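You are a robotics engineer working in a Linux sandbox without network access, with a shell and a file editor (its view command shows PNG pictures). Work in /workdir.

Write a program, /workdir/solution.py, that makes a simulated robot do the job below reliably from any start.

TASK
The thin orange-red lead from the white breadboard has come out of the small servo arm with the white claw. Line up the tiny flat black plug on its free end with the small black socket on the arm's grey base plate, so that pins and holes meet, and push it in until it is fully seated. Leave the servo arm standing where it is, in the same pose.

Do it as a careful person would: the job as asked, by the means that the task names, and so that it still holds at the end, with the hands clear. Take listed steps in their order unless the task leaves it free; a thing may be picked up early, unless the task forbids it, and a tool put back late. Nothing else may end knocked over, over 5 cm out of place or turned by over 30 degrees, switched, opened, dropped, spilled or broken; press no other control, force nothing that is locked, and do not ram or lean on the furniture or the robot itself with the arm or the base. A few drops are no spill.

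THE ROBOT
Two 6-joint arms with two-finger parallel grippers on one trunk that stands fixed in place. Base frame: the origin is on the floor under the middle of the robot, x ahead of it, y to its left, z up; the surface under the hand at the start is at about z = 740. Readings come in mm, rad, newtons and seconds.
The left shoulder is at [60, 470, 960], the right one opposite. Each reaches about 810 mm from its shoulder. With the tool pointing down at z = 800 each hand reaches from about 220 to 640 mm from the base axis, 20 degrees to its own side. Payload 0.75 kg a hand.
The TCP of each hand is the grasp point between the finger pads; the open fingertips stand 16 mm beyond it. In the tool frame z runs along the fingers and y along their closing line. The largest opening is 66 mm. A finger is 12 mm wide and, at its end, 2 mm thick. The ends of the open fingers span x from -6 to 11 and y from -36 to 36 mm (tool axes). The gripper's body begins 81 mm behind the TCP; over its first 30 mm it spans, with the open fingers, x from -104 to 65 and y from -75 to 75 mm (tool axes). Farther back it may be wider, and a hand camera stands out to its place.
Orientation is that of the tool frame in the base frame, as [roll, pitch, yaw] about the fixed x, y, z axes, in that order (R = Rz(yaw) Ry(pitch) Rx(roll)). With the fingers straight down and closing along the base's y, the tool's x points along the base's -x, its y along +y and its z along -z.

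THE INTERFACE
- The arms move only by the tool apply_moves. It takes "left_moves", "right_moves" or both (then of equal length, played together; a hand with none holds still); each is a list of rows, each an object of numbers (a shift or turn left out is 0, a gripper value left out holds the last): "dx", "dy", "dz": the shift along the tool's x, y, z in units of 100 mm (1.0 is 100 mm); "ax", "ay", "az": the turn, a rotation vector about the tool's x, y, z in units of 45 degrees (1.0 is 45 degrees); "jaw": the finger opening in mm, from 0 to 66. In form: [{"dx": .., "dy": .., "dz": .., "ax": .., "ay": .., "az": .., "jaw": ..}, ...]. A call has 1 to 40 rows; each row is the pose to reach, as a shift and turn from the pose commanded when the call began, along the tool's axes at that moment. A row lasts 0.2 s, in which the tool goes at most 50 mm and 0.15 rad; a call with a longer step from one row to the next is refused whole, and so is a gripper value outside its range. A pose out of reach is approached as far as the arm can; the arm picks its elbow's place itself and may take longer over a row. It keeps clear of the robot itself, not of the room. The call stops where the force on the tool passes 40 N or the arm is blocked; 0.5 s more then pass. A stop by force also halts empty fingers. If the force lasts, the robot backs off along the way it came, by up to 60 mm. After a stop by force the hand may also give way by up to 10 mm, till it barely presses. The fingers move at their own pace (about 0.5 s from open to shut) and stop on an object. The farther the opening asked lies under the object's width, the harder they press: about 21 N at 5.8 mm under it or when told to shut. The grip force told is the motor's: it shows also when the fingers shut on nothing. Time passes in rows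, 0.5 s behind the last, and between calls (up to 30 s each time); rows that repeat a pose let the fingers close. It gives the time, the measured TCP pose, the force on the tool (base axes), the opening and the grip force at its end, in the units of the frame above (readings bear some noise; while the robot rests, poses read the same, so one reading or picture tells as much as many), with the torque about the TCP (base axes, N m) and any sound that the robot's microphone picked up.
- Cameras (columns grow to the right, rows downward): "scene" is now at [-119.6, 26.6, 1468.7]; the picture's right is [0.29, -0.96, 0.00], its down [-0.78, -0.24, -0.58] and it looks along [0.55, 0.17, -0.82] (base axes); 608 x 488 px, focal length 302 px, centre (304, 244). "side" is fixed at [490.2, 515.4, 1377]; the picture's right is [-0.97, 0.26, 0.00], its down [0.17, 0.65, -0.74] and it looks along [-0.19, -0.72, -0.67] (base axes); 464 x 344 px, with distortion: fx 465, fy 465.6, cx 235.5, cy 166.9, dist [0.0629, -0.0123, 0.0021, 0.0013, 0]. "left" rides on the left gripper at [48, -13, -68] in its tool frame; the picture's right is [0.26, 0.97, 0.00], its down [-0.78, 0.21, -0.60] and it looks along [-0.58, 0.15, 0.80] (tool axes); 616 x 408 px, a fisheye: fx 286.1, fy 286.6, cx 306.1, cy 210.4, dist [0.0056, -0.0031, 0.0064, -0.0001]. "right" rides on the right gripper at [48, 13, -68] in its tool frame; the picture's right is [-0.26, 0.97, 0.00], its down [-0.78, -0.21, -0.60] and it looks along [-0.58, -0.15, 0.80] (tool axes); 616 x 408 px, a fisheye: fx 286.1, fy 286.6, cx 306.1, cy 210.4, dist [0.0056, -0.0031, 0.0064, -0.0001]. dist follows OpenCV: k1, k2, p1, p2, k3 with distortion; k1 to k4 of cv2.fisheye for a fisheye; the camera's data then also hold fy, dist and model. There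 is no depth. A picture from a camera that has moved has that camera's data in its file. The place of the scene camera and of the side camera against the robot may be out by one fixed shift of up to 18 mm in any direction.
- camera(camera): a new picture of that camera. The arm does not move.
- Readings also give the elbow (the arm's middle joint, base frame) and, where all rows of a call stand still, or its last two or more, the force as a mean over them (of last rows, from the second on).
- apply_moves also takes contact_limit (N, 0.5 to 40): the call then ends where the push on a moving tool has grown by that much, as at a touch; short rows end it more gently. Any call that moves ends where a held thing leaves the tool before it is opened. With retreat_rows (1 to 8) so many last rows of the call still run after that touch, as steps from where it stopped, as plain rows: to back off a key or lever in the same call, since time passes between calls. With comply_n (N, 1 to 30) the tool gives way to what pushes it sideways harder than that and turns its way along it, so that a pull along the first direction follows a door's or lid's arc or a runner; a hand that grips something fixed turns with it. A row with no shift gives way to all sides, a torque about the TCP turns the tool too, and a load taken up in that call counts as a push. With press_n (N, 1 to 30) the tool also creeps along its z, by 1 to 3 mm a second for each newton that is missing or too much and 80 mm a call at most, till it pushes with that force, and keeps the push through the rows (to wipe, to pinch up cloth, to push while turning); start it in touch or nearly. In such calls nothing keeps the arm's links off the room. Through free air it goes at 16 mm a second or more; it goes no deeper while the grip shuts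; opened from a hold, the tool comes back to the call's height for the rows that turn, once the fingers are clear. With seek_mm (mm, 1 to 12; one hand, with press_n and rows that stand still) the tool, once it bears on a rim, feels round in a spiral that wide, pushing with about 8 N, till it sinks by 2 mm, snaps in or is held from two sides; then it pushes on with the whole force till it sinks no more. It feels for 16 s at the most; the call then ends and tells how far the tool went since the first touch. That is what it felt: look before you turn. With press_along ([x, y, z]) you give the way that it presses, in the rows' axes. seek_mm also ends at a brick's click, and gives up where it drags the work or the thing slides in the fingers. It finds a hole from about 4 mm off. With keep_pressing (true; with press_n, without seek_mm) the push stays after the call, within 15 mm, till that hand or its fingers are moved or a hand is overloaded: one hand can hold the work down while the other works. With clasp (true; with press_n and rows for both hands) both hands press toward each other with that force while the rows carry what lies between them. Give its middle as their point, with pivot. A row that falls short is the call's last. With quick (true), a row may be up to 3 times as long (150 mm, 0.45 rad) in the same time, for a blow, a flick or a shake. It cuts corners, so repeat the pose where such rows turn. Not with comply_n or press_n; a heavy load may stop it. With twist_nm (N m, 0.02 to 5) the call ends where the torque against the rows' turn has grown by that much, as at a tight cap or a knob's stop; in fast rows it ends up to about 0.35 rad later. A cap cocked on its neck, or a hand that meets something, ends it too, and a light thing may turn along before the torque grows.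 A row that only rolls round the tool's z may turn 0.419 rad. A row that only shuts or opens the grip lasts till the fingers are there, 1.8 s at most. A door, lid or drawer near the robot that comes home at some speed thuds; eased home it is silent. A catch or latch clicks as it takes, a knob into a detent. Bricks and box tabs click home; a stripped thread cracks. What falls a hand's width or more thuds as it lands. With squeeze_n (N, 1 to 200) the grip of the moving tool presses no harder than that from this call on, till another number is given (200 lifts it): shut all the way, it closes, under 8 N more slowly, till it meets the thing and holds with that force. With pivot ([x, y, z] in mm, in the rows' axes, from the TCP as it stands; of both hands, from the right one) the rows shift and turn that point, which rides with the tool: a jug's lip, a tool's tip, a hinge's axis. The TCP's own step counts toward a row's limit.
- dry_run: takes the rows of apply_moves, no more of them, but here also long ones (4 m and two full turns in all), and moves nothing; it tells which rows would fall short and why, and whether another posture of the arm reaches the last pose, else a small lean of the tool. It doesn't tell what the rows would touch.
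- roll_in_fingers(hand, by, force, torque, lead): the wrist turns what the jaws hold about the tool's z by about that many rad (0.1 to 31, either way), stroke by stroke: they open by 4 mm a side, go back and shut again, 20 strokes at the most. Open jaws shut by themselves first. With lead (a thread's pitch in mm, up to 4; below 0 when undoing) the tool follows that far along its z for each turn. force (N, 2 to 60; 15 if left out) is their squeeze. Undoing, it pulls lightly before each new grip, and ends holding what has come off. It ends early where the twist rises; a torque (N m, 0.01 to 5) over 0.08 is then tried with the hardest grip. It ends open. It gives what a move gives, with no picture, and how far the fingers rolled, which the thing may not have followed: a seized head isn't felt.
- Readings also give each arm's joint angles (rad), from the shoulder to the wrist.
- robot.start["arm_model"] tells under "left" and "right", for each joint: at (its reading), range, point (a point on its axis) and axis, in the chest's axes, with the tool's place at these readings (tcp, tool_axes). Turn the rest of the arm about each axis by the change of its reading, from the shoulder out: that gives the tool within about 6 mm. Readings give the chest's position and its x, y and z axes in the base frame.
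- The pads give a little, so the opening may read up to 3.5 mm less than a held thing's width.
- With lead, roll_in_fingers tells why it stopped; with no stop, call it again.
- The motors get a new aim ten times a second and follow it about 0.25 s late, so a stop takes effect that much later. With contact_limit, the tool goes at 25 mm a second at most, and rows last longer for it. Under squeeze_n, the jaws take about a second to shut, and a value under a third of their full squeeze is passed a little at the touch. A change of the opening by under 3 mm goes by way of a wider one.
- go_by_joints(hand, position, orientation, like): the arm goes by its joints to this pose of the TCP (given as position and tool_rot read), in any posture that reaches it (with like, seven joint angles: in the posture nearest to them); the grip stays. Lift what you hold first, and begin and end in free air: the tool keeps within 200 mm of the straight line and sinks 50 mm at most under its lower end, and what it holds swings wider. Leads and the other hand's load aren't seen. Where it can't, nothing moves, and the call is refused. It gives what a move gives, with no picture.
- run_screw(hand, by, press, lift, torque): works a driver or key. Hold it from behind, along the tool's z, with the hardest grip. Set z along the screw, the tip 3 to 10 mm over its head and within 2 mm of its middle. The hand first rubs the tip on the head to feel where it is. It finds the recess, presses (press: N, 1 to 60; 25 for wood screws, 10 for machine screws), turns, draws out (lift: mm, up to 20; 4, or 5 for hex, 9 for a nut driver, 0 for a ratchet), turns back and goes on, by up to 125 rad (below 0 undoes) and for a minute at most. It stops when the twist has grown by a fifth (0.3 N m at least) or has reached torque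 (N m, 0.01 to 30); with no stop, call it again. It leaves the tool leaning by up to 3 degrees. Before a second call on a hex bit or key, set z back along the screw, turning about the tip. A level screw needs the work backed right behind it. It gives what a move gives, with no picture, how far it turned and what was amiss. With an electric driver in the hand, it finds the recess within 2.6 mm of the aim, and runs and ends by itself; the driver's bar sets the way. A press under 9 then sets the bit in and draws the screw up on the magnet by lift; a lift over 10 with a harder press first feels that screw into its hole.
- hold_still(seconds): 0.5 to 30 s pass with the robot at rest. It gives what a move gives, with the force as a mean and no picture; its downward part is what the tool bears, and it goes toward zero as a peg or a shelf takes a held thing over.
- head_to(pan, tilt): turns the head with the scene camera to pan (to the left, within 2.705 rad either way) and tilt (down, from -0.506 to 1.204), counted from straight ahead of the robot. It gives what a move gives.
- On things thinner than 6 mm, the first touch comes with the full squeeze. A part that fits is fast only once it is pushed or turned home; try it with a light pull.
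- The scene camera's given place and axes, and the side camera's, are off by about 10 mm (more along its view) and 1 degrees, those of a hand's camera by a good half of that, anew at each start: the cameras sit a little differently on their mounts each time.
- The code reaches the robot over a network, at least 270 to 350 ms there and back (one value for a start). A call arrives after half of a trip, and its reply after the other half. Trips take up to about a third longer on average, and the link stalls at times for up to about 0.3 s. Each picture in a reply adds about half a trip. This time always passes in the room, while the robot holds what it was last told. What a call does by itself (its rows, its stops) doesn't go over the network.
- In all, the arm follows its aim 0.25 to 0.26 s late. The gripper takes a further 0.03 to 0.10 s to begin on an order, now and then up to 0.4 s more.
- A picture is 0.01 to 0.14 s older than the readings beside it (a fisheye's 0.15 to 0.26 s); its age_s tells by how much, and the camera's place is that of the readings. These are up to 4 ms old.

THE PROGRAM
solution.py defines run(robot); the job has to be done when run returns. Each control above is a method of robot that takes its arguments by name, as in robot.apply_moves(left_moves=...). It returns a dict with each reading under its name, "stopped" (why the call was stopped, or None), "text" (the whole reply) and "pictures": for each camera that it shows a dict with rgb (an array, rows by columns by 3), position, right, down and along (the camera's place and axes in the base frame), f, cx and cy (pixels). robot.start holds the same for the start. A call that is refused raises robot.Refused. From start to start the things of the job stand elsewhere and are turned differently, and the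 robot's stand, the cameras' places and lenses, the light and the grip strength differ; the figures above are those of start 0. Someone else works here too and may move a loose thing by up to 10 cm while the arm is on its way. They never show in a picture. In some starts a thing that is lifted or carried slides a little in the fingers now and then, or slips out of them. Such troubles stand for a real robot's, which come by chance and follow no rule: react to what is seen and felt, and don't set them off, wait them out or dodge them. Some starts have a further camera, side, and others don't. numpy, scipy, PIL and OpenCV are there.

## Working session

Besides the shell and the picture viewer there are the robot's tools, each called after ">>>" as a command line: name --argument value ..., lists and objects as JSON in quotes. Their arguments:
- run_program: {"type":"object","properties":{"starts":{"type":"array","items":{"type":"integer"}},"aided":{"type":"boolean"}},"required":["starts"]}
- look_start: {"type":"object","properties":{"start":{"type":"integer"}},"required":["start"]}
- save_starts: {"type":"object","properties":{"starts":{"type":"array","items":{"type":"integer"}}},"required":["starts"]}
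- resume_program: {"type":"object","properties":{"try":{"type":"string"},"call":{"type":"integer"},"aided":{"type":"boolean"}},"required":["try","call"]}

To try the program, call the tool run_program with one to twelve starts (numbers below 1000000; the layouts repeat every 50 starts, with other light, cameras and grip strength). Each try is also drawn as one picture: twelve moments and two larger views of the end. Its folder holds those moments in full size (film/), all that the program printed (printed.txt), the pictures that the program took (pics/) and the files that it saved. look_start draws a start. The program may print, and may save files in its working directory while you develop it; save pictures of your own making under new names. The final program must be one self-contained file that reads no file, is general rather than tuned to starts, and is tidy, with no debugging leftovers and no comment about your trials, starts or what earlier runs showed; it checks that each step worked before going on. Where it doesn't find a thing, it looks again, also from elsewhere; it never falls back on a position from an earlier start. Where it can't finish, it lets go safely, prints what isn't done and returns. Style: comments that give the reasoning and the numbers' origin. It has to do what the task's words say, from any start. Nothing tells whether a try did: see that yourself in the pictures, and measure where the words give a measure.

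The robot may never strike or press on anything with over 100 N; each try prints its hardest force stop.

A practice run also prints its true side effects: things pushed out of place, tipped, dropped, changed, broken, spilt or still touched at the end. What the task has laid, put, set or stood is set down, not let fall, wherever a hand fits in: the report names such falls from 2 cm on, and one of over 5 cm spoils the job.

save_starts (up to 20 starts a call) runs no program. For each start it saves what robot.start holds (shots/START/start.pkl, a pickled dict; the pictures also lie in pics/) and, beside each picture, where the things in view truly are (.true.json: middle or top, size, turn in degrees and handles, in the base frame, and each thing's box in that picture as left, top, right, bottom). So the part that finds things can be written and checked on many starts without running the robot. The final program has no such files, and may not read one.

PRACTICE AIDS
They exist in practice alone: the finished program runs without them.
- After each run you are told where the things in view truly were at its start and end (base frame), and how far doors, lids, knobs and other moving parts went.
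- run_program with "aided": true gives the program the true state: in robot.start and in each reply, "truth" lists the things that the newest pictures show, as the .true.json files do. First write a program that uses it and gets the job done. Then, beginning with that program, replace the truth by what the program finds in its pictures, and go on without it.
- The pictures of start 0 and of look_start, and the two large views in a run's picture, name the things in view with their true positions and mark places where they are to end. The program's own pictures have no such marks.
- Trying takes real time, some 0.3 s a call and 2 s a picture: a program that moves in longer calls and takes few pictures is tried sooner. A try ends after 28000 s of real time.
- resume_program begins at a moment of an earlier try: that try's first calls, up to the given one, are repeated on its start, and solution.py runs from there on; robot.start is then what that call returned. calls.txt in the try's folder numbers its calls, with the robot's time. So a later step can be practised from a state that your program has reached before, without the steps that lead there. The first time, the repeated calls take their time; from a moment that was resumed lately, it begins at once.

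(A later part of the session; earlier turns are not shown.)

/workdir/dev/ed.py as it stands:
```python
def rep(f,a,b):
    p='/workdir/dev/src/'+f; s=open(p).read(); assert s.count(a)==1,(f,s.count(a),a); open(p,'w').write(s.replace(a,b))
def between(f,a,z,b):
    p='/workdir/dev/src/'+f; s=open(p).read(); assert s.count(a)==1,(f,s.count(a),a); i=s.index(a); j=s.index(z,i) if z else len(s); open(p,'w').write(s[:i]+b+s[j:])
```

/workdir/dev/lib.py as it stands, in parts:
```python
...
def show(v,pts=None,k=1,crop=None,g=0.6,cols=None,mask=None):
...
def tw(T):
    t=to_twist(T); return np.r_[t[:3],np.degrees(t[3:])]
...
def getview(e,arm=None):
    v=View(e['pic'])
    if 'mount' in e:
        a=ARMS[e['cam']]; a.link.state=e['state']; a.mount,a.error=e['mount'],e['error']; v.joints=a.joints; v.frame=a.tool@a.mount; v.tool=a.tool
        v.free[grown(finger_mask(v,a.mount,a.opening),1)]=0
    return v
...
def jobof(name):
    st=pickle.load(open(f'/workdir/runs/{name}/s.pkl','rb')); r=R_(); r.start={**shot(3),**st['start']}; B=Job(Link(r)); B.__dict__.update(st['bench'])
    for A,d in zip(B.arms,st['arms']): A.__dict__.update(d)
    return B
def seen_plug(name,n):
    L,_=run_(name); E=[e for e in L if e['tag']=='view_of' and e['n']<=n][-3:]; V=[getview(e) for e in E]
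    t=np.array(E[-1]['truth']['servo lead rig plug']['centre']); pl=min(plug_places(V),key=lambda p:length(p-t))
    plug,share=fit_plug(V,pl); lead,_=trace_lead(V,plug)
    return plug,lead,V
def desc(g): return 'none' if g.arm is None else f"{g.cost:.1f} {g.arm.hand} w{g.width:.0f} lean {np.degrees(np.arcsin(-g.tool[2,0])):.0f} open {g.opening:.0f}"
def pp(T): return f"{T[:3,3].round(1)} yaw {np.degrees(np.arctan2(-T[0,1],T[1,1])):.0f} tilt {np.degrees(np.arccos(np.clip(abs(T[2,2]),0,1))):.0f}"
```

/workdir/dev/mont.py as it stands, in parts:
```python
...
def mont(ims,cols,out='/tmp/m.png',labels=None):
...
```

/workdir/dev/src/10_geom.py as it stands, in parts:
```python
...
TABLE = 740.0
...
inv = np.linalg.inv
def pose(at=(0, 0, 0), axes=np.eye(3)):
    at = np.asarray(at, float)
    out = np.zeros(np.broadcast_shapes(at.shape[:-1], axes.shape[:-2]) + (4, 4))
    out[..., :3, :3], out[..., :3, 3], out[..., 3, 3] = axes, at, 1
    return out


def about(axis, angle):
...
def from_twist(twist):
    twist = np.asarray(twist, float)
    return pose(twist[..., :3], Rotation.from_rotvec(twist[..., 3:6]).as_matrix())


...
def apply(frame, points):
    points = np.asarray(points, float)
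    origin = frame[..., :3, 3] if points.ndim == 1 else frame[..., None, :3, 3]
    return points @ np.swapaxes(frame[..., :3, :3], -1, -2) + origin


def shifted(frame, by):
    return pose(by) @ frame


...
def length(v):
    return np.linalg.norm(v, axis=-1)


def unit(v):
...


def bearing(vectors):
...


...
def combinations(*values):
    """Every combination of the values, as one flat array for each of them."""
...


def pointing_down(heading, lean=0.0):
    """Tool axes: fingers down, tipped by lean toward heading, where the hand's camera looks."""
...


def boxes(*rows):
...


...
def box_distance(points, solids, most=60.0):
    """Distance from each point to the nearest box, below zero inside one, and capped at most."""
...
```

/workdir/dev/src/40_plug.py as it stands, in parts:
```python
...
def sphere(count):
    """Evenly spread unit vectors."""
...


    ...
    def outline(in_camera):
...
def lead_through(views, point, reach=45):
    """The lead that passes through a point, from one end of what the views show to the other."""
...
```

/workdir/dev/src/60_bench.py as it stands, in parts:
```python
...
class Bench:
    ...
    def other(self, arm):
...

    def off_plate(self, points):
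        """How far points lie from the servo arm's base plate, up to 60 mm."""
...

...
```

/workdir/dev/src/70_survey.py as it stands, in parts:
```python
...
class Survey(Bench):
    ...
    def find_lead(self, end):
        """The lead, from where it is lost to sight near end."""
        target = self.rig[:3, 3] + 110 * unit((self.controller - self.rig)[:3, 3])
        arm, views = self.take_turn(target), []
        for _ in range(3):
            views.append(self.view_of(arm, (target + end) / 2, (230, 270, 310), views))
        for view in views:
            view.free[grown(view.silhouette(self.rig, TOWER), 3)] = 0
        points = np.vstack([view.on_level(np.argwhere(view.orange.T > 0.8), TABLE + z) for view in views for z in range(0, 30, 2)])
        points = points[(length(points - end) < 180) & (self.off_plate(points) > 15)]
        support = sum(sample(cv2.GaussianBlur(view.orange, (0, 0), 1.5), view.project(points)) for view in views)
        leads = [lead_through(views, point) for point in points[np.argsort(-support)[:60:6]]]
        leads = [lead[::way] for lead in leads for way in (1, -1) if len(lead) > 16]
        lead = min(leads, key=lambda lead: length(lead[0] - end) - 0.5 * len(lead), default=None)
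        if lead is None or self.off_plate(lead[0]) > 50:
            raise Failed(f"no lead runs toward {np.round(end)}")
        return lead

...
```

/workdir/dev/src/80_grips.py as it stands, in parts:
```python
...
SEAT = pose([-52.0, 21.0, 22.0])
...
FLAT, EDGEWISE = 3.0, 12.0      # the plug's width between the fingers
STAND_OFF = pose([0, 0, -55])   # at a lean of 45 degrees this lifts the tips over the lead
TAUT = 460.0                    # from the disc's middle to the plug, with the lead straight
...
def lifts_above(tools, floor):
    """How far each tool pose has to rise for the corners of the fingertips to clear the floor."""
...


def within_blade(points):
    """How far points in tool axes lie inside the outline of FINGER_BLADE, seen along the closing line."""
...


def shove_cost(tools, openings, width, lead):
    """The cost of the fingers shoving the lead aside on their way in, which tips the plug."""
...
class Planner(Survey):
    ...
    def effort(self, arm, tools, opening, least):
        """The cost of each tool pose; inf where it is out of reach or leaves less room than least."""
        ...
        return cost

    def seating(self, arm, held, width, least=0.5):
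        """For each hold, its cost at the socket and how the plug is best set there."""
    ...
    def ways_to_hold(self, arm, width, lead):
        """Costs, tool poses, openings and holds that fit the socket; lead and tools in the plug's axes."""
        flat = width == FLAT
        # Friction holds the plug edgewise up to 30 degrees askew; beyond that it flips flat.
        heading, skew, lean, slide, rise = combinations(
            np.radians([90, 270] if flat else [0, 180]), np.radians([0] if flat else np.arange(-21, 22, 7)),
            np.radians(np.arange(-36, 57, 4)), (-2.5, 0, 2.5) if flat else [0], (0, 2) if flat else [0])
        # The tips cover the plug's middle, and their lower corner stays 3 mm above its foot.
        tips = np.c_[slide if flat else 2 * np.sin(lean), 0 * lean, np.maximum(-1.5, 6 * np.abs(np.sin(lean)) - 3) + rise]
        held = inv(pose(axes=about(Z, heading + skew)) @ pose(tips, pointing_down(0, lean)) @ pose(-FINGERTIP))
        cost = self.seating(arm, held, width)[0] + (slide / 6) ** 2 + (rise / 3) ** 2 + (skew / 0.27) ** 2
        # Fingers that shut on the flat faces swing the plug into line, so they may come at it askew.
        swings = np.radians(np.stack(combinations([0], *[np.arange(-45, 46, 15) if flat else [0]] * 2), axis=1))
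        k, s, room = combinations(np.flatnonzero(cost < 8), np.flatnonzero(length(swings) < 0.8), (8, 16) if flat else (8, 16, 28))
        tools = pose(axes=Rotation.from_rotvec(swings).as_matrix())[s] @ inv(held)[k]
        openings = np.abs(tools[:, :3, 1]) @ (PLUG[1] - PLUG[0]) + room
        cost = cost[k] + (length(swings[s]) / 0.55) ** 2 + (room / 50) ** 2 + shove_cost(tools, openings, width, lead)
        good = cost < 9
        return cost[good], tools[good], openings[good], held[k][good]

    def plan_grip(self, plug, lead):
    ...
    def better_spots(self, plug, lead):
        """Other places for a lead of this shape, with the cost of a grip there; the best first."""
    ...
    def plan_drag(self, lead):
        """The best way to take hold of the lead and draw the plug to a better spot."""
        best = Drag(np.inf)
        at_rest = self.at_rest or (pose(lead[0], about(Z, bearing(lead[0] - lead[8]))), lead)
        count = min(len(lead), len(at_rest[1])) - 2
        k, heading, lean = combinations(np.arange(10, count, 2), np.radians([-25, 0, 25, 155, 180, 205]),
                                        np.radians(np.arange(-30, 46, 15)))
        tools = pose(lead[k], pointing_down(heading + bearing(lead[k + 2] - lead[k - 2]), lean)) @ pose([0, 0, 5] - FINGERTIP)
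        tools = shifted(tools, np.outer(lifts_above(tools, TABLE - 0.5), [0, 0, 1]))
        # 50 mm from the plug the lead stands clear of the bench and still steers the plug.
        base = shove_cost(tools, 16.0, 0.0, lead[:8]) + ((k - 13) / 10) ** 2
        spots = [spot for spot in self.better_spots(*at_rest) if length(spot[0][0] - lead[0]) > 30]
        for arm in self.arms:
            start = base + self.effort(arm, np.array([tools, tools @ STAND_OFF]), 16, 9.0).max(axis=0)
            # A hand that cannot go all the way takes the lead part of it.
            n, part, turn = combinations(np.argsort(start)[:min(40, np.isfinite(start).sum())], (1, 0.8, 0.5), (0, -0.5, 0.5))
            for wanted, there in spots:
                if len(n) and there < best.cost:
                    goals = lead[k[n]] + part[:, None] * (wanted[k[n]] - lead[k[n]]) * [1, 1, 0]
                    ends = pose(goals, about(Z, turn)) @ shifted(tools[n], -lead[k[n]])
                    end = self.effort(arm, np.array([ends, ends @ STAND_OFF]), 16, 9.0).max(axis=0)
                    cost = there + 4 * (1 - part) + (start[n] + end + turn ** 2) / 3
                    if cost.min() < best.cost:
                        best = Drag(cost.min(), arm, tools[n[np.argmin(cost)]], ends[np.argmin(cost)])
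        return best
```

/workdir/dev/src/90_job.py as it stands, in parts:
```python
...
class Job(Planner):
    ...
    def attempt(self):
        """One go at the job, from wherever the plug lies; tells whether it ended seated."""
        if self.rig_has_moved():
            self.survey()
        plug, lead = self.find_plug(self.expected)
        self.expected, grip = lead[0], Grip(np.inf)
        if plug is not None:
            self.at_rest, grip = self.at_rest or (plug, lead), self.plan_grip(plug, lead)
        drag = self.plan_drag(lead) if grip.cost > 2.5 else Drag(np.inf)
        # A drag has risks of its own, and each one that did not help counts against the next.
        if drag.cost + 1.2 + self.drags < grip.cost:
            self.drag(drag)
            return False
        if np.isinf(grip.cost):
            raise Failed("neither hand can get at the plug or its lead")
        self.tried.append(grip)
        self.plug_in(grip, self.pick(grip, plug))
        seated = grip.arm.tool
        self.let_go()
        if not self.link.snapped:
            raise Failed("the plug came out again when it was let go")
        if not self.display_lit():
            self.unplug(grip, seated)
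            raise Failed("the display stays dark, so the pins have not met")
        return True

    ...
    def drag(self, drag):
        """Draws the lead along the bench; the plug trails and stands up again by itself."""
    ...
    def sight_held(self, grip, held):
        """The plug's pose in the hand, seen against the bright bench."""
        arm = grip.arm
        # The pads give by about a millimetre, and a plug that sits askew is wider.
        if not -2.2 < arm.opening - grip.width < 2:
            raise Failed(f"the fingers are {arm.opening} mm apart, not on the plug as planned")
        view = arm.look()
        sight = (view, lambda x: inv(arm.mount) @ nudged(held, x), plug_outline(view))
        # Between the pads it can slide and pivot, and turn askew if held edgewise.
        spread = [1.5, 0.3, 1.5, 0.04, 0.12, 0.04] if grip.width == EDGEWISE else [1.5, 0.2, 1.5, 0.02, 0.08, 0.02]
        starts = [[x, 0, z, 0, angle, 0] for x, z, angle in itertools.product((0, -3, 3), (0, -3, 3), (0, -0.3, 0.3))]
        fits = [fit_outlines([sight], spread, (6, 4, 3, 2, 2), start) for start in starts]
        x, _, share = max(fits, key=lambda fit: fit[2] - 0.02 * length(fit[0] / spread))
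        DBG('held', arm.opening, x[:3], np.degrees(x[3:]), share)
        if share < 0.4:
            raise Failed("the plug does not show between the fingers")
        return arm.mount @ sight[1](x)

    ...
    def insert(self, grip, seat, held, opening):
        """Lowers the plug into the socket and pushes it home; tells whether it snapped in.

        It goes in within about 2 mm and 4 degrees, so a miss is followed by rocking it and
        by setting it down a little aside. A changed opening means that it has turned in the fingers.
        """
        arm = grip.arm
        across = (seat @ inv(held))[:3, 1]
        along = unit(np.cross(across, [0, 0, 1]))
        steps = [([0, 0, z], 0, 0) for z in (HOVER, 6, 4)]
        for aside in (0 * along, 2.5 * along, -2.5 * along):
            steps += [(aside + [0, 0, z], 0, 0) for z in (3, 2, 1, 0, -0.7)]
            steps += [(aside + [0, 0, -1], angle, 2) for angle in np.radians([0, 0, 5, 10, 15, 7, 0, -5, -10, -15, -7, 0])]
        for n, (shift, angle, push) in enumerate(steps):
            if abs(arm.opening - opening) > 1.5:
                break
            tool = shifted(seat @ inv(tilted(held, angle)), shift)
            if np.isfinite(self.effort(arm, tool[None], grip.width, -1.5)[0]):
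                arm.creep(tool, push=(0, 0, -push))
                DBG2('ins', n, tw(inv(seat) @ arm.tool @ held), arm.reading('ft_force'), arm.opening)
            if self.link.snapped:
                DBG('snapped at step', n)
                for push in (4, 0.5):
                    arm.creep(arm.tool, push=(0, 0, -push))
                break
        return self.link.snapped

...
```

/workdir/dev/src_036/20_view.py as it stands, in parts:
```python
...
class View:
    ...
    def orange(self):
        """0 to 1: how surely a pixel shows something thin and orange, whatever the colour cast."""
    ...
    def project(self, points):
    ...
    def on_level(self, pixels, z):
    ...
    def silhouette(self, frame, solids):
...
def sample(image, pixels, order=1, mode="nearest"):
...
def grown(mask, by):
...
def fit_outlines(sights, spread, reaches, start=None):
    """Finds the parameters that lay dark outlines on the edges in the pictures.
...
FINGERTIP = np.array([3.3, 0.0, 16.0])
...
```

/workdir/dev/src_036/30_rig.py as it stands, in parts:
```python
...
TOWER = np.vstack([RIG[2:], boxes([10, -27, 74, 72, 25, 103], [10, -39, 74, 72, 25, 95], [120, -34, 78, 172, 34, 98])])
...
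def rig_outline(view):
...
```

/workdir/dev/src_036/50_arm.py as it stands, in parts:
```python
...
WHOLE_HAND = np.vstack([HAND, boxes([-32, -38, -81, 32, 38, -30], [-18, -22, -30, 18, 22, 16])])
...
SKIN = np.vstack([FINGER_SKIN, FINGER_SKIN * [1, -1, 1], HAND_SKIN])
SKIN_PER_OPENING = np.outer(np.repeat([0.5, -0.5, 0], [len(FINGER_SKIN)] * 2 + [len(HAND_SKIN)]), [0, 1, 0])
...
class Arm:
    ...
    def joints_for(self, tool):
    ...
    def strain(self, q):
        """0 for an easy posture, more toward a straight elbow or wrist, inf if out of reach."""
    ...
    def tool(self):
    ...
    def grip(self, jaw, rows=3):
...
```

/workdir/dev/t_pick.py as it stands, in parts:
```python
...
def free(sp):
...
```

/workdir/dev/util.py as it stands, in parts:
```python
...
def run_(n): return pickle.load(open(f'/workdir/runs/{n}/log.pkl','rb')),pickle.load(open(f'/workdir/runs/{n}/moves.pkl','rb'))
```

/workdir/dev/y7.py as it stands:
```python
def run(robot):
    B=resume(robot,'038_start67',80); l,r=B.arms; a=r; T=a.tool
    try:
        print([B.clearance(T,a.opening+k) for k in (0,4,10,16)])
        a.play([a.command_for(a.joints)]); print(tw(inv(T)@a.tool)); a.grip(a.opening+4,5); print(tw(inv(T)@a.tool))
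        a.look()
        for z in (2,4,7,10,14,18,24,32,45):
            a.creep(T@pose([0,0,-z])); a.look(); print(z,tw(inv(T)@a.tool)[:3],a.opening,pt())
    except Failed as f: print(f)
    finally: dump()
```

View /tmp/a.png

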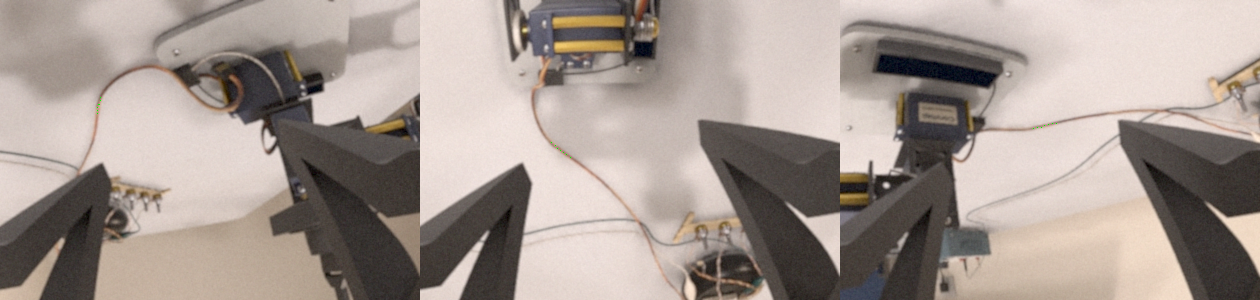

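```bash
cd /workdir/dev; cat > t.py <<'E'
from lib import *
name='038_start67'; L,M=run_(name); self=jobof(name); end=np.array([501,-95,750.])
for reg,dil in ((0,1),(1,0),(1,1)):
  views=[getview(e) for e in L if 103<e['n']<=109]
  for view in views:
    if reg:
        pivot = SEAT[:3, 3]
        in_camera = inv(view.frame) @ self.rig @ pose(pivot)
        sight = (view, lambda x: in_camera @ from_twist(x) @ pose(-pivot), rig_outline(view))
        fits = [fit_outlines([sight], np.repeat([1.0, 0.005], 3), (7, 5, 3, 2, 2), np.r_[offset, 0, 0, 0])
                for offset in np.vstack([np.zeros(3), 3 * sphere(8)])]
        x, _, share = max(fits, key=lambda fit: fit[2] - 0.01 * length(fit[0][:3])); print(x,share)
        view.frame=self.rig@inv(sight[1](x))
    view.free[grown(view.silhouette(self.rig, TOWER), 3)] = 0
    if dil: view.orange=cv2.dilate(view.orange,np.ones((3,3)))
  points = np.vstack([view.on_level(np.argwhere(view.orange.T > 0.6), TABLE + z) for view in views for z in range(0, 30, 2)])
  points = points[(length(points - end) < 180) & (self.off_plate(points) > 15)]
  support = sum(sample(cv2.GaussianBlur(view.orange, (0, 0), 1.5), view.project(points)) for view in views)
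  leads = [lead_through(views, point) for point in points[np.argsort(-support)[:60:6]]]
  print([len(l) for l in leads]); l=max(leads,key=len); print(apply(inv(self.rig),l[::6]).round().tolist())
mont([show(v,v.project(l),g=.7,crop=(120,0,540,300)) for v in views],3,'/tmp/a.png')
E
python t.py
```

```text
[31, 31, 31, 32, 31, 37, 31, 31, 32, 32]
[[-137.0, 12.0, -0.0], [-118.0, 27.0, 1.0], [-97.0, 38.0, 0.0], [-73.0, 39.0, 3.0], [-57.0, 28.0, 13.0], [-45.0, 25.0, 32.0], [-31.0, 17.0, 48.0]]
[ 1.45  0.36  0.11  0.01  0.   -0.01] 0.7771428571428571
[ 1.83  0.21  0.19  0.01 -0.01 -0.01] 0.762589928057554
[ 2.4   0.54 -1.19 -0.   -0.   -0.01] 0.8478260869565217
[6, 6, 6, 6, 6, 7, 7, 7, 6, 7]
[[-137.0, 13.0, 0.0], [-119.0, 28.0, 2.0]]
[ 1.45  0.36  0.11  0.01  0.   -0.01] 0.7771428571428571
[ 1.83  0.21  0.19  0.01 -0.01 -0.01] 0.762589928057554
[ 2.4   0.54 -1.19 -0.   -0.   -0.01] 0.8478260869565217
[31, 31, 31, 31, 31, 31, 30, 31, 31, 31]
[[-138.0, 12.0, 1.0], [-120.0, 28.0, 2.0], [-99.0, 39.0, 1.0], [-75.0, 40.0, 3.0], [-59.0, 28.0, 12.0], [-47.0, 23.0, 32.0]]
```

```bash
cd /workdir/dev; python - <<'E'
from ed import *
rep('70_survey.py','''            view.free[grown(view.silhouette(self.rig, TOWER), 3)] = 0
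''','''            view.free[grown(view.silhouette(self.rig, TOWER), 3)] = 0
            view.orange = cv2.dilate(view.orange, np.ones((3, 3)))  # from so far the lead is 2 px wide
''')
rep('70_survey.py','view.orange.T > 0.8','view.orange.T > 0.6')
rep('70_survey.py','[:60:6]','[:300:30]')
E
awk '$1<=116' /workdir/runs/038_start102/detail.txt | cut -c1-150 | awk 'NR<24 || NR%3==0 || !/ ins /'; python - <<'E'
from lib import *
L,M=run_('038_start102')
E=[e for e in L if 50<e['n']<120 and e['tag'] in('sight_held','sight_socket')]
mont([show(getview(e),k=1.5,g=.6,crop=(170,0,450,230)) for e in E[:6]],3,'/tmp/a.png')
E
```

```text
44 arch -6.188988220083024 [411.   37.6 745.1] yaw -85 tilt 1 TRUE [413.0, 40.0, 746.0] inrig [-113.1  -15.7    6. ] yaw -84.0 tilt 0
47 moved 0.0 624
48 approach [ 0.35 -1.47  0.  ] [-2.48 -0.12  0.08] 0.9836065573770492
50 approach [-0.01 -0.97  1.22] [-2.28 -0.18 -0.71] 0.9836065573770492
52 approach [ 0.16 -1.29  1.17] [-2.19  0.22 -0.74] 0.9838709677419355
61 held 11.2 [-1.03  0.31 -0.6 ] [ -1.6  -14.55  -1.09] 0.896551724137931
61 held [410.1  49.9 759.6] yaw -84 tilt 18 TRUE [412.0, 54.0, 760.0] inrig [-126.   -21.2   20. ] yaw -80.0 tilt 1
62 moved 0.0 624
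62 seat 0.828484616514505 [0. 0. 0. 0. 0. 6.]
64 held 11.2 [ 0.83 -0.02 -1.14] [-0.49 -5.55 -0.66] 0.9310344827586207
64 held [409.5  51.9 759.7] yaw -83 tilt 23 TRUE [411.0, 54.0, 760.0] inrig [-125.6  -22.1   20. ] yaw -80.0 tilt 1
64 seat 1.8570410522844352 [0. 0. 0. 0. 0. 6.]
67 socket [-0.46 -0.25  0.7 ] [-0.07  0.06 -0.05] 0.8442622950819673
67 hover [-58.6  21.5  30.9] yaw 6 tilt 0 TRUE [430.0, -24.0, 771.0] inrig [-58.1  21.2  31. ] yaw -100.0 tilt 24
68 ins 0 [-1.73 -1.32  9.21 -0.15  0.17  0.08] [-13.9, 16.3, 3.6] 11.2
69 ins 1 [-0.68 -0.35  5.31 -0.05  0.11  0.12] [-17.0, 19.2, 4.0] 11.2
70 ins 2 [-0.2   0.27  3.41 -0.05  0.11  0.12] [-17.9, 19.1, 4.3] 11.2
71 ins 3 [-0.09  0.41  2.61  0.05 -0.01  0.05] [15.6, -16.0, -3.8] 11.2
72 ins 4 [-0.19 -0.03  1.41  0.05 -0.01  0.05] [7.4, -6.8, 0.7] 11.2
73 ins 5 [-0.09 -0.01  0.62  0.05 -0.02  0.16] [-19.5, 20.3, 3.0] 11.2
74 ins 6 [ 0.48  0.08 -0.69 -0.11  0.   -0.19] [-20.5, 20.0, 3.7] 11.2
75 ins 7 [ 0.35  1.27  0.12  0.26 -0.03 -0.03] [22.9, -22.6, -7.0] 11.4
76 ins 8 [-1.22  0.92 -0.98  0.13  0.38 -0.1 ] [-8.8, 9.0, 7.9] 11.4
77 ins 9 [-0.73  0.77 -1.09 -0.04  0.17 -0.05] [-11.2, 11.6, 8.8] 11.4
80 ins 12 [ -1.12  -0.06  -0.72  -0.52 -14.25  -0.27] [17.9, -16.7, -4.2] 11.4
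83 ins 15 [ 0.35  0.22 -0.87  0.26  4.9   0.07] [-17.8, 18.9, 5.6] 11.4
86 ins 21 [ 2.91 -0.03  3.62  0.14 -0.13 -0.24] [-9.2, 9.3, 4.2] 11.4
89 ins 24 [ 3.06 -0.23 -0.48  0.04 -0.13 -0.01] [-12.8, 13.4, 0.6] 11.4
92 ins 27 [ 2.23 -0.57 -0.59  0.06 -4.55 -0.02] [20.8, -21.3, -4.4] 11.4
95 ins 30 [ 0.68 -1.41 -0.76 -0.03 -7.01  0.11] [-17.4, 16.7, 8.1] 11.4
98 ins 36 [ 2.65 -0.25 -0.57  0.18  0.32 -0.24] [20.9, -21.4, -3.7] 11.4
101 ins 39 [-1.44 -0.56  1.21  0.02 -0.3  -0.13] [-19.7, 19.1, 4.8] 11.4
104 ins 42 [-2.53  0.4  -0.88  0.2  -0.03  0.22] [-6.4, 6.3, 7.6] 11.4
107 ins 45 [-4.2   0.25 -0.41 -0.2  -9.51 -0.01] [19.7, -17.7, -3.9] 11.4
110 ins 48 [-3.14  0.58 -0.8  -0.08 -0.29  0.05] [-17.3, 17.4, 7.4] 11.4
115 held 11.4 [ 0.66 -0.26 -1.04] [-0.23 -0.69  0.62] 0.9666666666666667
115 held [410.3  52.  758.8] yaw -83 tilt 24 TRUE [412.0, 53.0, 759.0] inrig [-125.   -20.8   19. ] yaw -81.0 tilt 1
115 seat 2.0129776605439487 [0. 0. 0. 0. 0. 6.]
```

View /tmp/a.png

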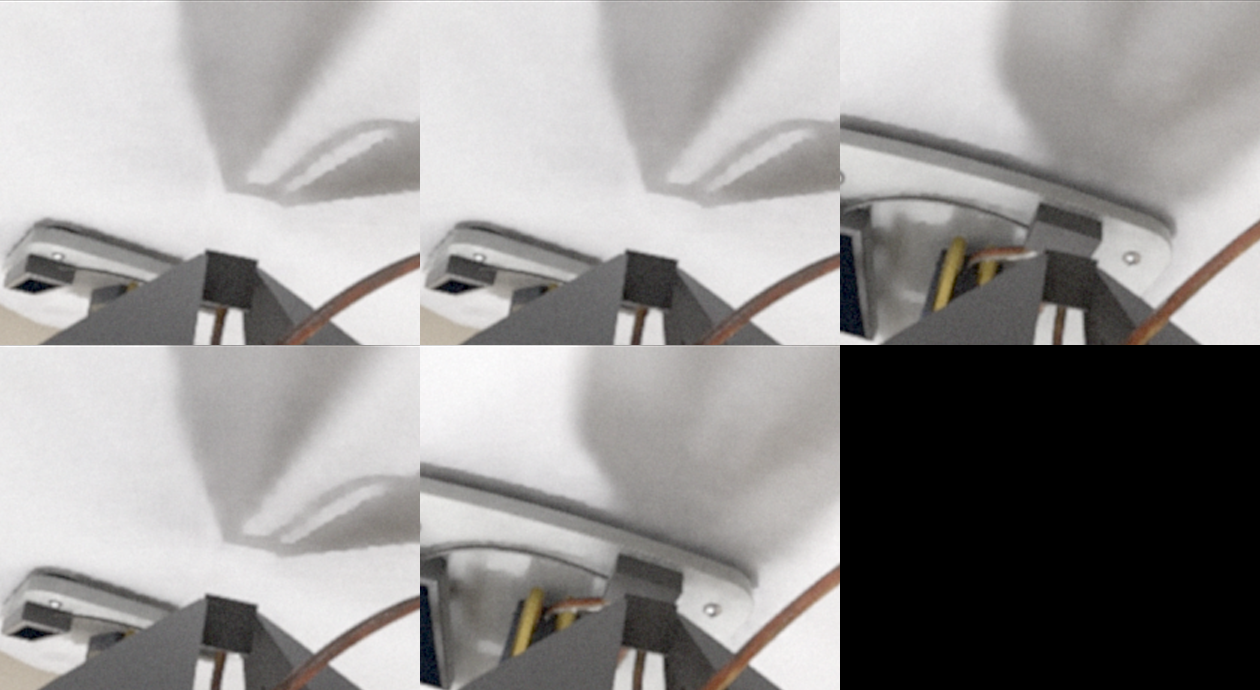

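```bash
cd /workdir/runs; for d in 02[6-9]_* 030_* 033_* 035_* 036_* 038_*; do [ -f $d/detail.txt ] && awk -v d=$d '/ held [0-9]/{h=$0; w=$3} / held \[/{if(w>8)print d, h, $0} / hover /{if(w>8)print "     ", $0}' $d/detail.txt | head -6; done | sed -E -e 's/ +/ /g' -e 's/(0\.[0-9]{2})[0-9]{3,}/\1/' -e 's/ [0-9]+ held \[[^]]*\]//' -e 's/TRUE \[[^]]*\] inrig \[[^]]*\]/TRUE/' -e 's/_start/_/'
```

```text
036_60 56 held 11.4 [-0.33 0.07 -0.12] [-1.07 -5.97 0.85] 0.96 yaw 29 tilt 11 TRUE yaw 24.0 tilt 7
036_60 59 held 11.4 [ 0.1 0.06 -0.12] [-0.04 -0.54 0.2 ] 0.95 yaw -11 tilt 1 TRUE yaw -14.0 tilt 4
 63 hover [-59.3 22.6 28.8] yaw -0 tilt 1 TRUE yaw -20.0 tilt 5
036_64 57 held 11.2 [ 1.61 -0.15 0.95] [ -1.42 -14.84 3.59] 0.97 yaw -92 tilt 23 TRUE yaw -94.0 tilt 2
036_64 60 held 11.2 [-0.21 -0.08 -0.23] [-0.56 7.36 -0.11] 0.97 yaw -96 tilt 6 TRUE yaw -98.0 tilt 10
 64 hover [-58.8 20.7 27.5] yaw -0 tilt 0 TRUE yaw -89.0 tilt 15
036_68 56 held 11.5 [-1.43 -0. -0.01] [-0.38 -7.96 1.35] 0.95 yaw -26 tilt 15 TRUE yaw -23.0 tilt 9
036_68 59 held 11.5 [0.05 0. 0.03] [-0.18 -0.03 0.49] 0.90 yaw -37 tilt 8 TRUE yaw -34.0 tilt 8
 63 hover [-58.9 22.7 30.7] yaw 0 tilt 3 TRUE yaw -45.0 tilt 5
038_102 61 held 11.2 [-1.03 0.31 -0.6 ] [ -1.6 -14.55 -1.09] 0.89 yaw -84 tilt 18 TRUE yaw -80.0 tilt 1
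038_102 64 held 11.2 [ 0.83 -0.02 -1.14] [-0.49 -5.55 -0.66] 0.93 yaw -83 tilt 23 TRUE yaw -80.0 tilt 1
 67 hover [-58.6 21.5 30.9] yaw 6 tilt 0 TRUE yaw -100.0 tilt 24
038_102 115 held 11.4 [ 0.66 -0.26 -1.04] [-0.23 -0.69 0.62] 0.96 yaw -83 tilt 24 TRUE yaw -81.0 tilt 1
 118 hover [-59. 21.2 29.1] yaw 6 tilt 0 TRUE yaw -101.0 tilt 25
038_102 163 held 11.4 [ 0.32 -0.15 -0.65] [-0.22 -0.12 0.07] 0.96 yaw -83 tilt 24 TRUE yaw -82.0 tilt 1
038_60 56 held 11.4 [-1.76 -0.1 0.3 ] [ -0.21 -12. 2.66] 0.95 yaw 25 tilt 18 TRUE yaw 21.0 tilt 14
038_60 59 held 11.4 [ 0.01 -0.4 0.35] [0.43 1.77 0.07] 0.81 yaw -11 tilt 2 TRUE yaw -14.0 tilt 2
 63 hover [-58.5 22.2 30.7] yaw -0 tilt 0 TRUE yaw -19.0 tilt 2
038_63 92 held 11.5 [ 1.32 -0.01 0.47] [ 0.17 -9.43 -0.47] 0.95 yaw 101 tilt 66 TRUE yaw 102.0 tilt 68
```

```bash
cd /workdir/dev; python - <<'E'
from ed import *
rep('90_job.py','''        # Between the pads it can slide and pivot, and turn askew if held edgewise.
        spread = [1.5, 0.3, 1.5, 0.04, 0.12, 0.04]''','''        # Between the pads it can slide and pivot. Held edgewise it may also sit askew, and a
        # pivot is believed only if it shows plainly: face on, it hardly changes the outline.
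        spread = [1.5, 0.3, 1.5, 0.04, 0.025, 0.04]''')
rep('90_job.py','[0, 0, 5, 10, 15, 7, 0, -5, -10, -15, -7, 0]','[0, 0, -5, -10, -15, -7, 0, 5, 10, 15, 7, 0]')
rep('80_grips.py','''+ (rise / 3) ** 2 + (skew / 0.27) ** 2
''','''+ (rise / 3) ** 2 + (skew / 0.27) ** 2
        cost += 0.4 * unit(apply(inv(held), arm.mount[:3, 3]))[:, 0] ** 4  # the camera cannot tell its tilt face on
''')
E
cat > t.py <<'E'
from lib import *
name='038_start63'; B=jobof(name)
for arm in B.arms:
  for width,hs in ((12,(0,180)),(3,(90,270))):
    for h in hs:
        lean=np.radians(np.arange(-64,65,8)); tips=np.c_[2*np.sin(lean)*(width>5),0*lean,np.maximum(-1.5,6*abs(np.sin(lean))-3)]
        held=inv(pose(axes=about(Z,np.radians(h)))@pose(tips,pointing_down(0,lean))@pose(-FINGERTIP))
        c=B.seating(arm,held,width)[0]; print(arm.hand,width,h,{int(round(np.degrees(l))):round(float(x),1) for l,x in zip(lean,c) if x<99})
E
python t.py; python shapes.py 038_start63 038_start115 036_start67
```

```text
left 12 0 {8: 2.1, 16: 0.5, 24: 0.1, 32: 1.1}
left 12 180 {-32: 1.4, -24: 0.4, -16: 0.8, -8: 2.9}
left 3 90 {}
left 3 270 {}
right 12 0 {}
right 12 180 {}
right 3 90 {8: 3.1, 16: 3.0, 24: 2.8, 32: 2.8, 40: 3.2, 48: 3.8}
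right 3 270 {-48: 3.4, -40: 2.9, -32: 2.8, -24: 2.7, -16: 2.6, -8: 2.6, 0: 3.9}
038_start63 40 [[-4, -4, 20], [-7, -16, 22], [-3, -27, 20], [3, -36, 16], [9, -46, 12]]
038_start63 75 [[-4, -5, 20], [-6, -15, 23], [-3, -27, 21], [2, -37, 18], [7, -48, 15]]
038_start63 114 [[-5, -4, 20], [-6, -15, 24], [-3, -27, 21], [1, -38, 18], [6, -48, 15]]
038_start63 146 [[-4, -5, 20], [-7, -16, 23], [-5, -28, 21], [-1, -39, 18], [2, -50, 16]]
038_start63 178 [[-4, -5, 20], [-8, -16, 23], [-4, -27, 21], [1, -37, 18], [3, -49, 15]]
038_start63 212 [[-4, -5, 20], [-6, -17, 22], [-3, -28, 19], [2, -38, 16], [6, -49, 14]]
038_start115 39 [[-6, 3, 19], [-15, 10, 21], [-19, 20, 18], [-19, 31, 12], [-17, 41, 6]]
038_start115 71 [[-7, 3, 19], [-15, 11, 21], [-19, 22, 17], [-17, 32, 11], [-14, 43, 6]]
036_start67 47 [[-6, 2, 20], [-15, 10, 22], [-18, 19, 16], [-19, 28, 8], [-15, 38, 3]]
036_start67 86 [[-1, 5, 21], [-6, 14, 25], [-8, 25, 19], [-9, 32, 10], [-6, 38, 0]]
036_start67 113 [[0, 4, 21], [-5, 14, 24], [-8, 25, 19], [-8, 33, 10], [-6, 40, 1]]
036_start67 149 [[0, 2, 22], [-4, 11, 27], [-7, 21, 22], [-6, 29, 14], [-1, 34, 4]]
```

View /tmp/a.png

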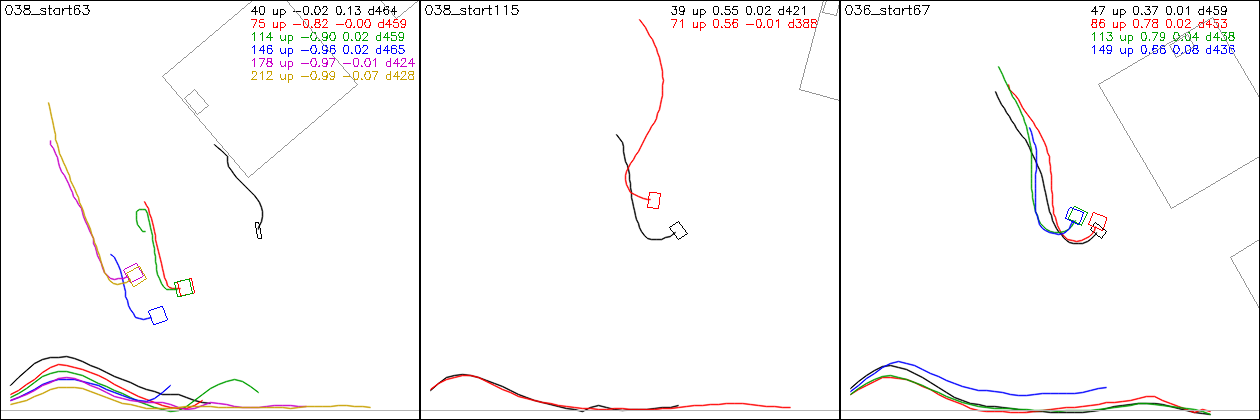

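```bash
cd /workdir/dev; cat > t.py <<'E'
from lib import *
ims=[]
for name in ('038_start63','038_start115','036_start55','036_start69','036_start67'):
    L,M=run_(name); T=lambda e:(e['truth']['servo lead rig plug']['yaw'],e['truth']['servo lead rig plug']['tilt'],e['truth']['servo lead rig plug']['centre'][2])
    for i,e in enumerate(L):
        if e['tag']=='drag':
            nx=[x for x in L[i+1:] if x['tag']=='view_of']; pv=[x for x in L[:i] if x['tag']=='view_of']; v=getview(e)
            print(name,e['n'],T(pv[-1]),T(e),T(nx[0]) if nx else None,'tip',apply(v.tool,FINGERTIP)[2].round(),v.tool[:3,2])
            ims.append(show(v,k=1,g=.7,crop=(160,20,460,250)))
mont(ims[:8],4,'/tmp/a.png')
E
python t.py
```

```text
038_start63 55 (102.0, 8, 747.0) (115.0, 24, 746.0) (101.0, 57, 745.0) tip 753.0 [ 0.19  0.17 -0.97]
038_start63 129 (102.0, 65, 744.0) (121.0, 60, 745.0) (110.0, 75, 743.0) tip 747.0 [-0.42 -0.28 -0.87]
038_start63 161 (110.0, 75, 743.0) (124.0, 66, 744.0) (112.0, 77, 743.0) tip 745.0 [-0.4  -0.29 -0.87]
038_start63 227 (64.0, 87, 742.0) (142.0, 81, 742.0) (45.0, 90, 742.0) tip 743.0 [-0.37 -0.34 -0.86]
038_start63 261 (45.0, 90, 742.0) (143.0, 84, 742.0) None tip 743.0 [-0.34 -0.37 -0.87]
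038_start115 54 (-55.0, 34, 746.0) (-96.0, 37, 746.0) (-95.0, 34, 746.0) tip 742.0 [ 0.  0. -1.]
036_start55 55 (31.0, 2, 746.0) (65.0, 4, 746.0) (60.0, 30, 747.0) tip 756.0 [ 0.21 -0.67 -0.71]
036_start55 93 (60.0, 30, 747.0) (99.0, 35, 747.0) (98.0, 30, 747.0) tip 743.0 [ 0.48  0.14 -0.86]
036_start69 83 (85.0, 0, 746.0) (76.0, 14, 747.0) (96.0, 0, 746.0) tip 755.0 [ 0.15 -0.21 -0.97]
036_start69 145 (66.0, 1, 746.0) (72.0, 18, 748.0) (87.0, 6, 747.0) tip 755.0 [ 0.1  -0.24 -0.97]
036_start67 102 (-23.0, 53, 745.0) (-32.0, 52, 745.0) (-30.0, 53, 745.0) tip 742.0 [ 0.25  0.06 -0.97]
```

View /tmp/a.png

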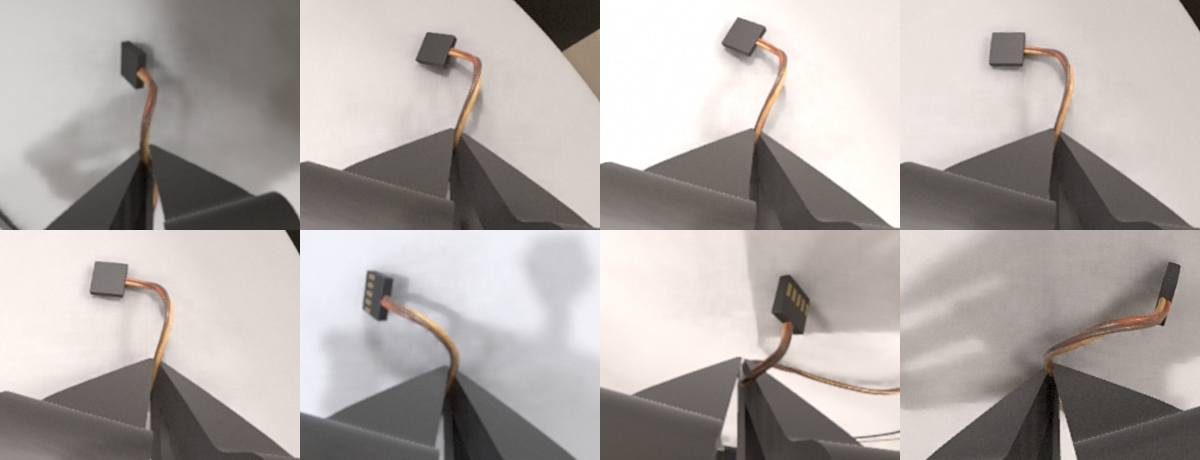

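```bash
cd /workdir/dev; cp -r src src_039; cat > offer.py <<'E'
SHUT_HAND = np.vstack([WHOLE_HAND[:-1], boxes([-18, -22, -30, 18, 22, -14], [-13, -16, -14, 14, 16, 2], [-7, -9, 2, 11, 9, 16])])
def hand_gap(a, b, opening, step=1):
    skin = SKIN[::step] + np.multiply.outer(opening, SKIN_PER_OPENING[::step])
    return box_distance(apply(inv(a) @ b, skin), SHUT_HAND, 40.0).min(axis=-1)
def cheapest(costs, count):
    finite = np.isfinite(costs).sum()
    return np.argsort(costs)[np.unique(np.geomspace(1, finite, count).astype(int)) - 1] if finite else np.zeros(0, int)
def lead_grips(self, arm, lead):
    k, heading, lean, roll = combinations(np.arange(10, min(len(lead) - 2, 21), 2), np.radians([-20, 0, 20, 160, 180, 200]),
                                          np.radians(np.arange(-45, 46, 15)), np.radians([-35, -18, 0, 18, 35]))
    tools = pose(lead[k], pointing_down(heading + bearing(lead[k + 2] - lead[k - 2]), lean) @ about(X, roll)) @ pose([0, 0, 5] - FINGERTIP)
    lifts = lifts_above(tools, TABLE - 0.5 + 9 * np.abs(tools[:, 2, 1]))
    tools = shifted(tools, np.outer(lifts, [0, 0, 1]))
    bite = within_blade(apply(inv(tools), lead))[np.arange(len(k))[:, None], k[:, None] + [-1, 0, 1]].max(axis=1)
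    cost = shove_cost(tools, 16.0, 0.0, lead[:8]) + ((k - 13) / 10) ** 2 + (lifts / 6) ** 2 + (roll / 1.2) ** 2 + np.where(bite > -0.5, 0, np.inf)
    k = np.flatnonzero(np.isfinite(cost))
    return cost[k] + self.effort(arm, np.array([tools[k], tools[k] @ STAND_OFF]), 16, 9.0).max(axis=0), tools[k]
def plan_offer(self, plug, lead):
    best = (np.inf,)
    for helper in self.arms:
        arm = self.other(helper)
        taking, starts = lead_grips(self, helper, lead)
        for width in (EDGEWISE, FLAT):
            costs, tools, openings, held = self.ways_to_hold(arm, width, apply(inv(plug), lead))
            i, j = combinations(cheapest(taking, 600), cheapest(costs, 200))
            if not len(i): continue
            aids = inv(plug) @ starts
            gap = hand_gap(aids[i], tools[j], openings[j], 11)
            pair = taking[i] / 2 + costs[j] + np.where(gap < 12, np.inf, (np.maximum(25 - gap, 0) / 10) ** 2)
            n = cheapest(pair, 400)
            if not len(n): continue
            n = self.random.choice(n, 60000); i, j, pair = i[n], j[n], pair[n]
            scatter = self.random.normal(size=(len(n), 5))
            axes = about(Z, scatter[:, 4]) @ Rotation.from_rotvec(scatter[:, 2:] * [0.6, 0.6, 0]).as_matrix() @ plug[:3, :3]
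            there = pose(plug[:3, 3] + scatter[:, :3] * [100, 100, 0], axes)
            low = np.minimum(apply(there, apply(inv(plug), lead[:12]))[..., 2].min(axis=1), np.minimum(there[:, 2, 3] - 8, apply(there @ aids[i], FINGERTIP)[:, 2] - 4))
            there[:, 2, 3] += TABLE + 2 - low
            tips = apply(there @ aids[i], FINGERTIP)
            cost = pair + 0.3 * length(scatter) ** 2 + ((there[:, 2, 3] - TABLE - 10) / 25) ** 2 + arm.strain(arm.joints_for(there @ tools[j])) + helper.strain(helper.joints_for(there @ aids[i]))
            anchor = self.controller[:3, 3]
            cost[(length(tips - anchor) > np.maximum(TAUT - 100, length(apply(starts[i], FINGERTIP) - anchor))) | (self.off_plate(there[:, :3, 3]) < 30) | (self.off_plate(tips) < 20)] = np.inf
            n = cheapest(cost, 600)
            if not len(n): continue
            i, j, there = i[n], j[n], there[n]
            cost = (cost[n] - arm.strain(arm.joints_for(there @ tools[j])) - helper.strain(helper.joints_for(there @ aids[i]))
                    + self.effort(arm, np.array([there @ tools[j], there @ tools[j] @ STAND_OFF]), openings[j], 7.0).max(axis=0)
                    + self.effort(helper, np.array([there @ aids[i], there @ aids[i] @ STAND_OFF]), 12, 9.0).max(axis=0) / 2)
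            n = cost.argmin()
            if cost[n] < best[0]:
                best = (cost[n], helper.hand, width, 'take %.1f hold %.1f gap %.0f' % (taking[i[n]], costs[j[n]], hand_gap(aids[i[n]], tools[j[n]], openings[j[n]])), (there[n] - plug)[:3, 3].round(), tw(there[n] @ inv(plug))[3:].round())
    return best
E
cat > t.py <<'E'
from lib import *
import time
exec(open('offer.py').read())
C=(('036_start60',85),('036_start60',135),('036_start67',47),('036_start67',86),('036_start63',42),('036_start63',68),('036_start63',125),('038_start63',212),('036_start55',40),('036_start55',77),('038_start115',39),('036_start69',40),('033_start50',39),('033_start53',40),('033_start57',41),('033_start62',40),('030_start51',38),('030_start54',39))
for name,n in C[int(sys.argv[1])::2]:
    plug,lead,V=seen_plug(name,n); B=jobof(name); g=B.plan_grip(plug,lead); t=time.time(); o=plan_offer(B,plug,lead)
    print(name[-3:],n,pp(plug)[-16:],desc(g)[:14],'| %.1f'%o[0],*o[1:],'%.0fs'%(time.time()-t))
E
(python t.py 0 > /tmp/o1 &  python t.py 1 > /tmp/o2; wait); cat /tmp/o1 /tmp/o2
```

```text
t60 85  yaw -92 tilt 90 none | 6.6 left 3.0 take 0.2 hold 2.7 gap 7 [-52.  68.   5.] [  9.  60. 103.] 6s
t67 47  yaw -39 tilt 22 3.6 right w3 l | 5.8 left 3.0 take 0.8 hold 5.0 gap 12 [21. 51.  5.] [ 3.  4. 38.] 4s
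t63 42 ] yaw 102 tilt 8 5.6 right w3 l | 7.0 right 12.0 take 1.0 hold 3.6 gap 17 [64. 75. 25.] [-31.  17. 124.] 4s
t63 125  yaw 115 tilt 80 7.5 left w12 l | 5.2 left 3.0 take 0.3 hold 3.7 gap -13 [81. 55.  6.] [42. 20. 53.] 3s
t55 40 1] yaw 31 tilt 3 none | 3.2 left 3.0 take 1.2 hold 1.5 gap 15 [-10.  66.  11.] [24.  1. 41.] 5s
115 39  yaw -55 tilt 33 4.4 left w3 le | 4.5 left 3.0 take 0.2 hold 4.2 gap 4 [45.  7.  5.] [ 5. 20. 23.] 3s
t50 39 8] yaw 14 tilt 2 7.8 left w3 le | 9.1 left 3.0 take 1.2 hold 4.6 gap -2 [ 20. -88.  13.] [  42.  -25. -101.] 2s
t57 41  yaw -157 tilt 1 none | inf 3s
t51 38 ] yaw -50 tilt 1 3.1 left w12 l | 3.9 left 3.0 take 0.1 hold 3.5 gap 8 [  5. -32.   4.] [12.  4. 22.] 6s
t60 135  yaw -85 tilt 90 none | 5.2 left 12.0 take 1.8 hold 1.4 gap 13 [-21.  64.  11.] [44. 35. 81.] 6s
t67 86  yaw -21 tilt 52 5.0 right w3 l | 5.5 left 3.0 take 1.3 hold 3.3 gap 10 [48. 55.  6.] [11.  7. 22.] 3s
t63 68  yaw 104 tilt 56 4.6 left w12 l | 10.3 right 12.0 take 1.7 hold 7.8 gap 9 [-5. 87.  6.] [  4.  -8. -33.] 3s
t63 212  yaw 120 tilt 85 none | 5.3 left 3.0 take 1.0 hold 3.3 gap -2 [104. -16.   8.] [30. 21. 71.] 3s
t55 77 ] yaw 52 tilt 29 6.0 right w12  | inf 3s
t69 40 7] yaw 85 tilt 1 2.8 right w3 l | 1.1 left 3.0 take 0.8 hold 0.1 gap 23 [-47. -24.  11.] [ 1. 13. 20.] 4s
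t53 40 3] yaw 41 tilt 2 5.9 right w12  | 2.8 left 3.0 take 0.5 hold 1.9 gap 20 [-10.  67.   9.] [ -8.  -3. -32.] 4s
t62 40 ] yaw -96 tilt 2 13.7 left w3 l | 3.0 left 3.0 take 0.3 hold 2.4 gap 22 [-31. -18.   9.] [-2.  7.  2.] 4s
t54 39 .3] yaw 7 tilt 3 1.9 right w3 l | 2.0 left 3.0 take 0.3 hold 1.7 gap 22 [-4. -3.  3.] [-3. -0. 11.] 4s
```

```bash
cd /workdir/dev; python - <<'E'
from ed import *
rep('80_grips.py','''        spots = [spot for spot in self.better_spots(*at_rest) if length(spot[0][0] - lead[0]) > 30]
''','''        spots = self.better_spots(*at_rest)
        # A drag has risks of its own: an arch that runs along the plug's faces readily rolls over.
        risk = 1.2 + 2 * unit(apply(inv(at_rest[0]), at_rest[1][:14])[-1, :2])[1] ** 2
''')
rep('80_grips.py','''                if len(n) and there < best.cost:''','''                if len(n) and risk + there < best.cost:''')
rep('80_grips.py','''                    cost = there + 4 * (1 - part) + (start[n] + end + turn ** 2) / 3
''','''                    cost = risk + there + 4 * (1 - part) + (start[n] + end + turn ** 2) / 3
                    cost[length(goals - lead[k[n]]) < 25] = np.inf  # it would spring back
''')
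rep('90_job.py','''        # A drag has risks of its own, and each one that did not help counts against the next.
        if drag.cost + 1.2 + self.drags < grip.cost:''','''        # Each drag that did not help counts against the next.
        if drag.cost + self.drags < grip.cost:''')
E
./mk.sh
```

```text
1738 ../solution.py
```

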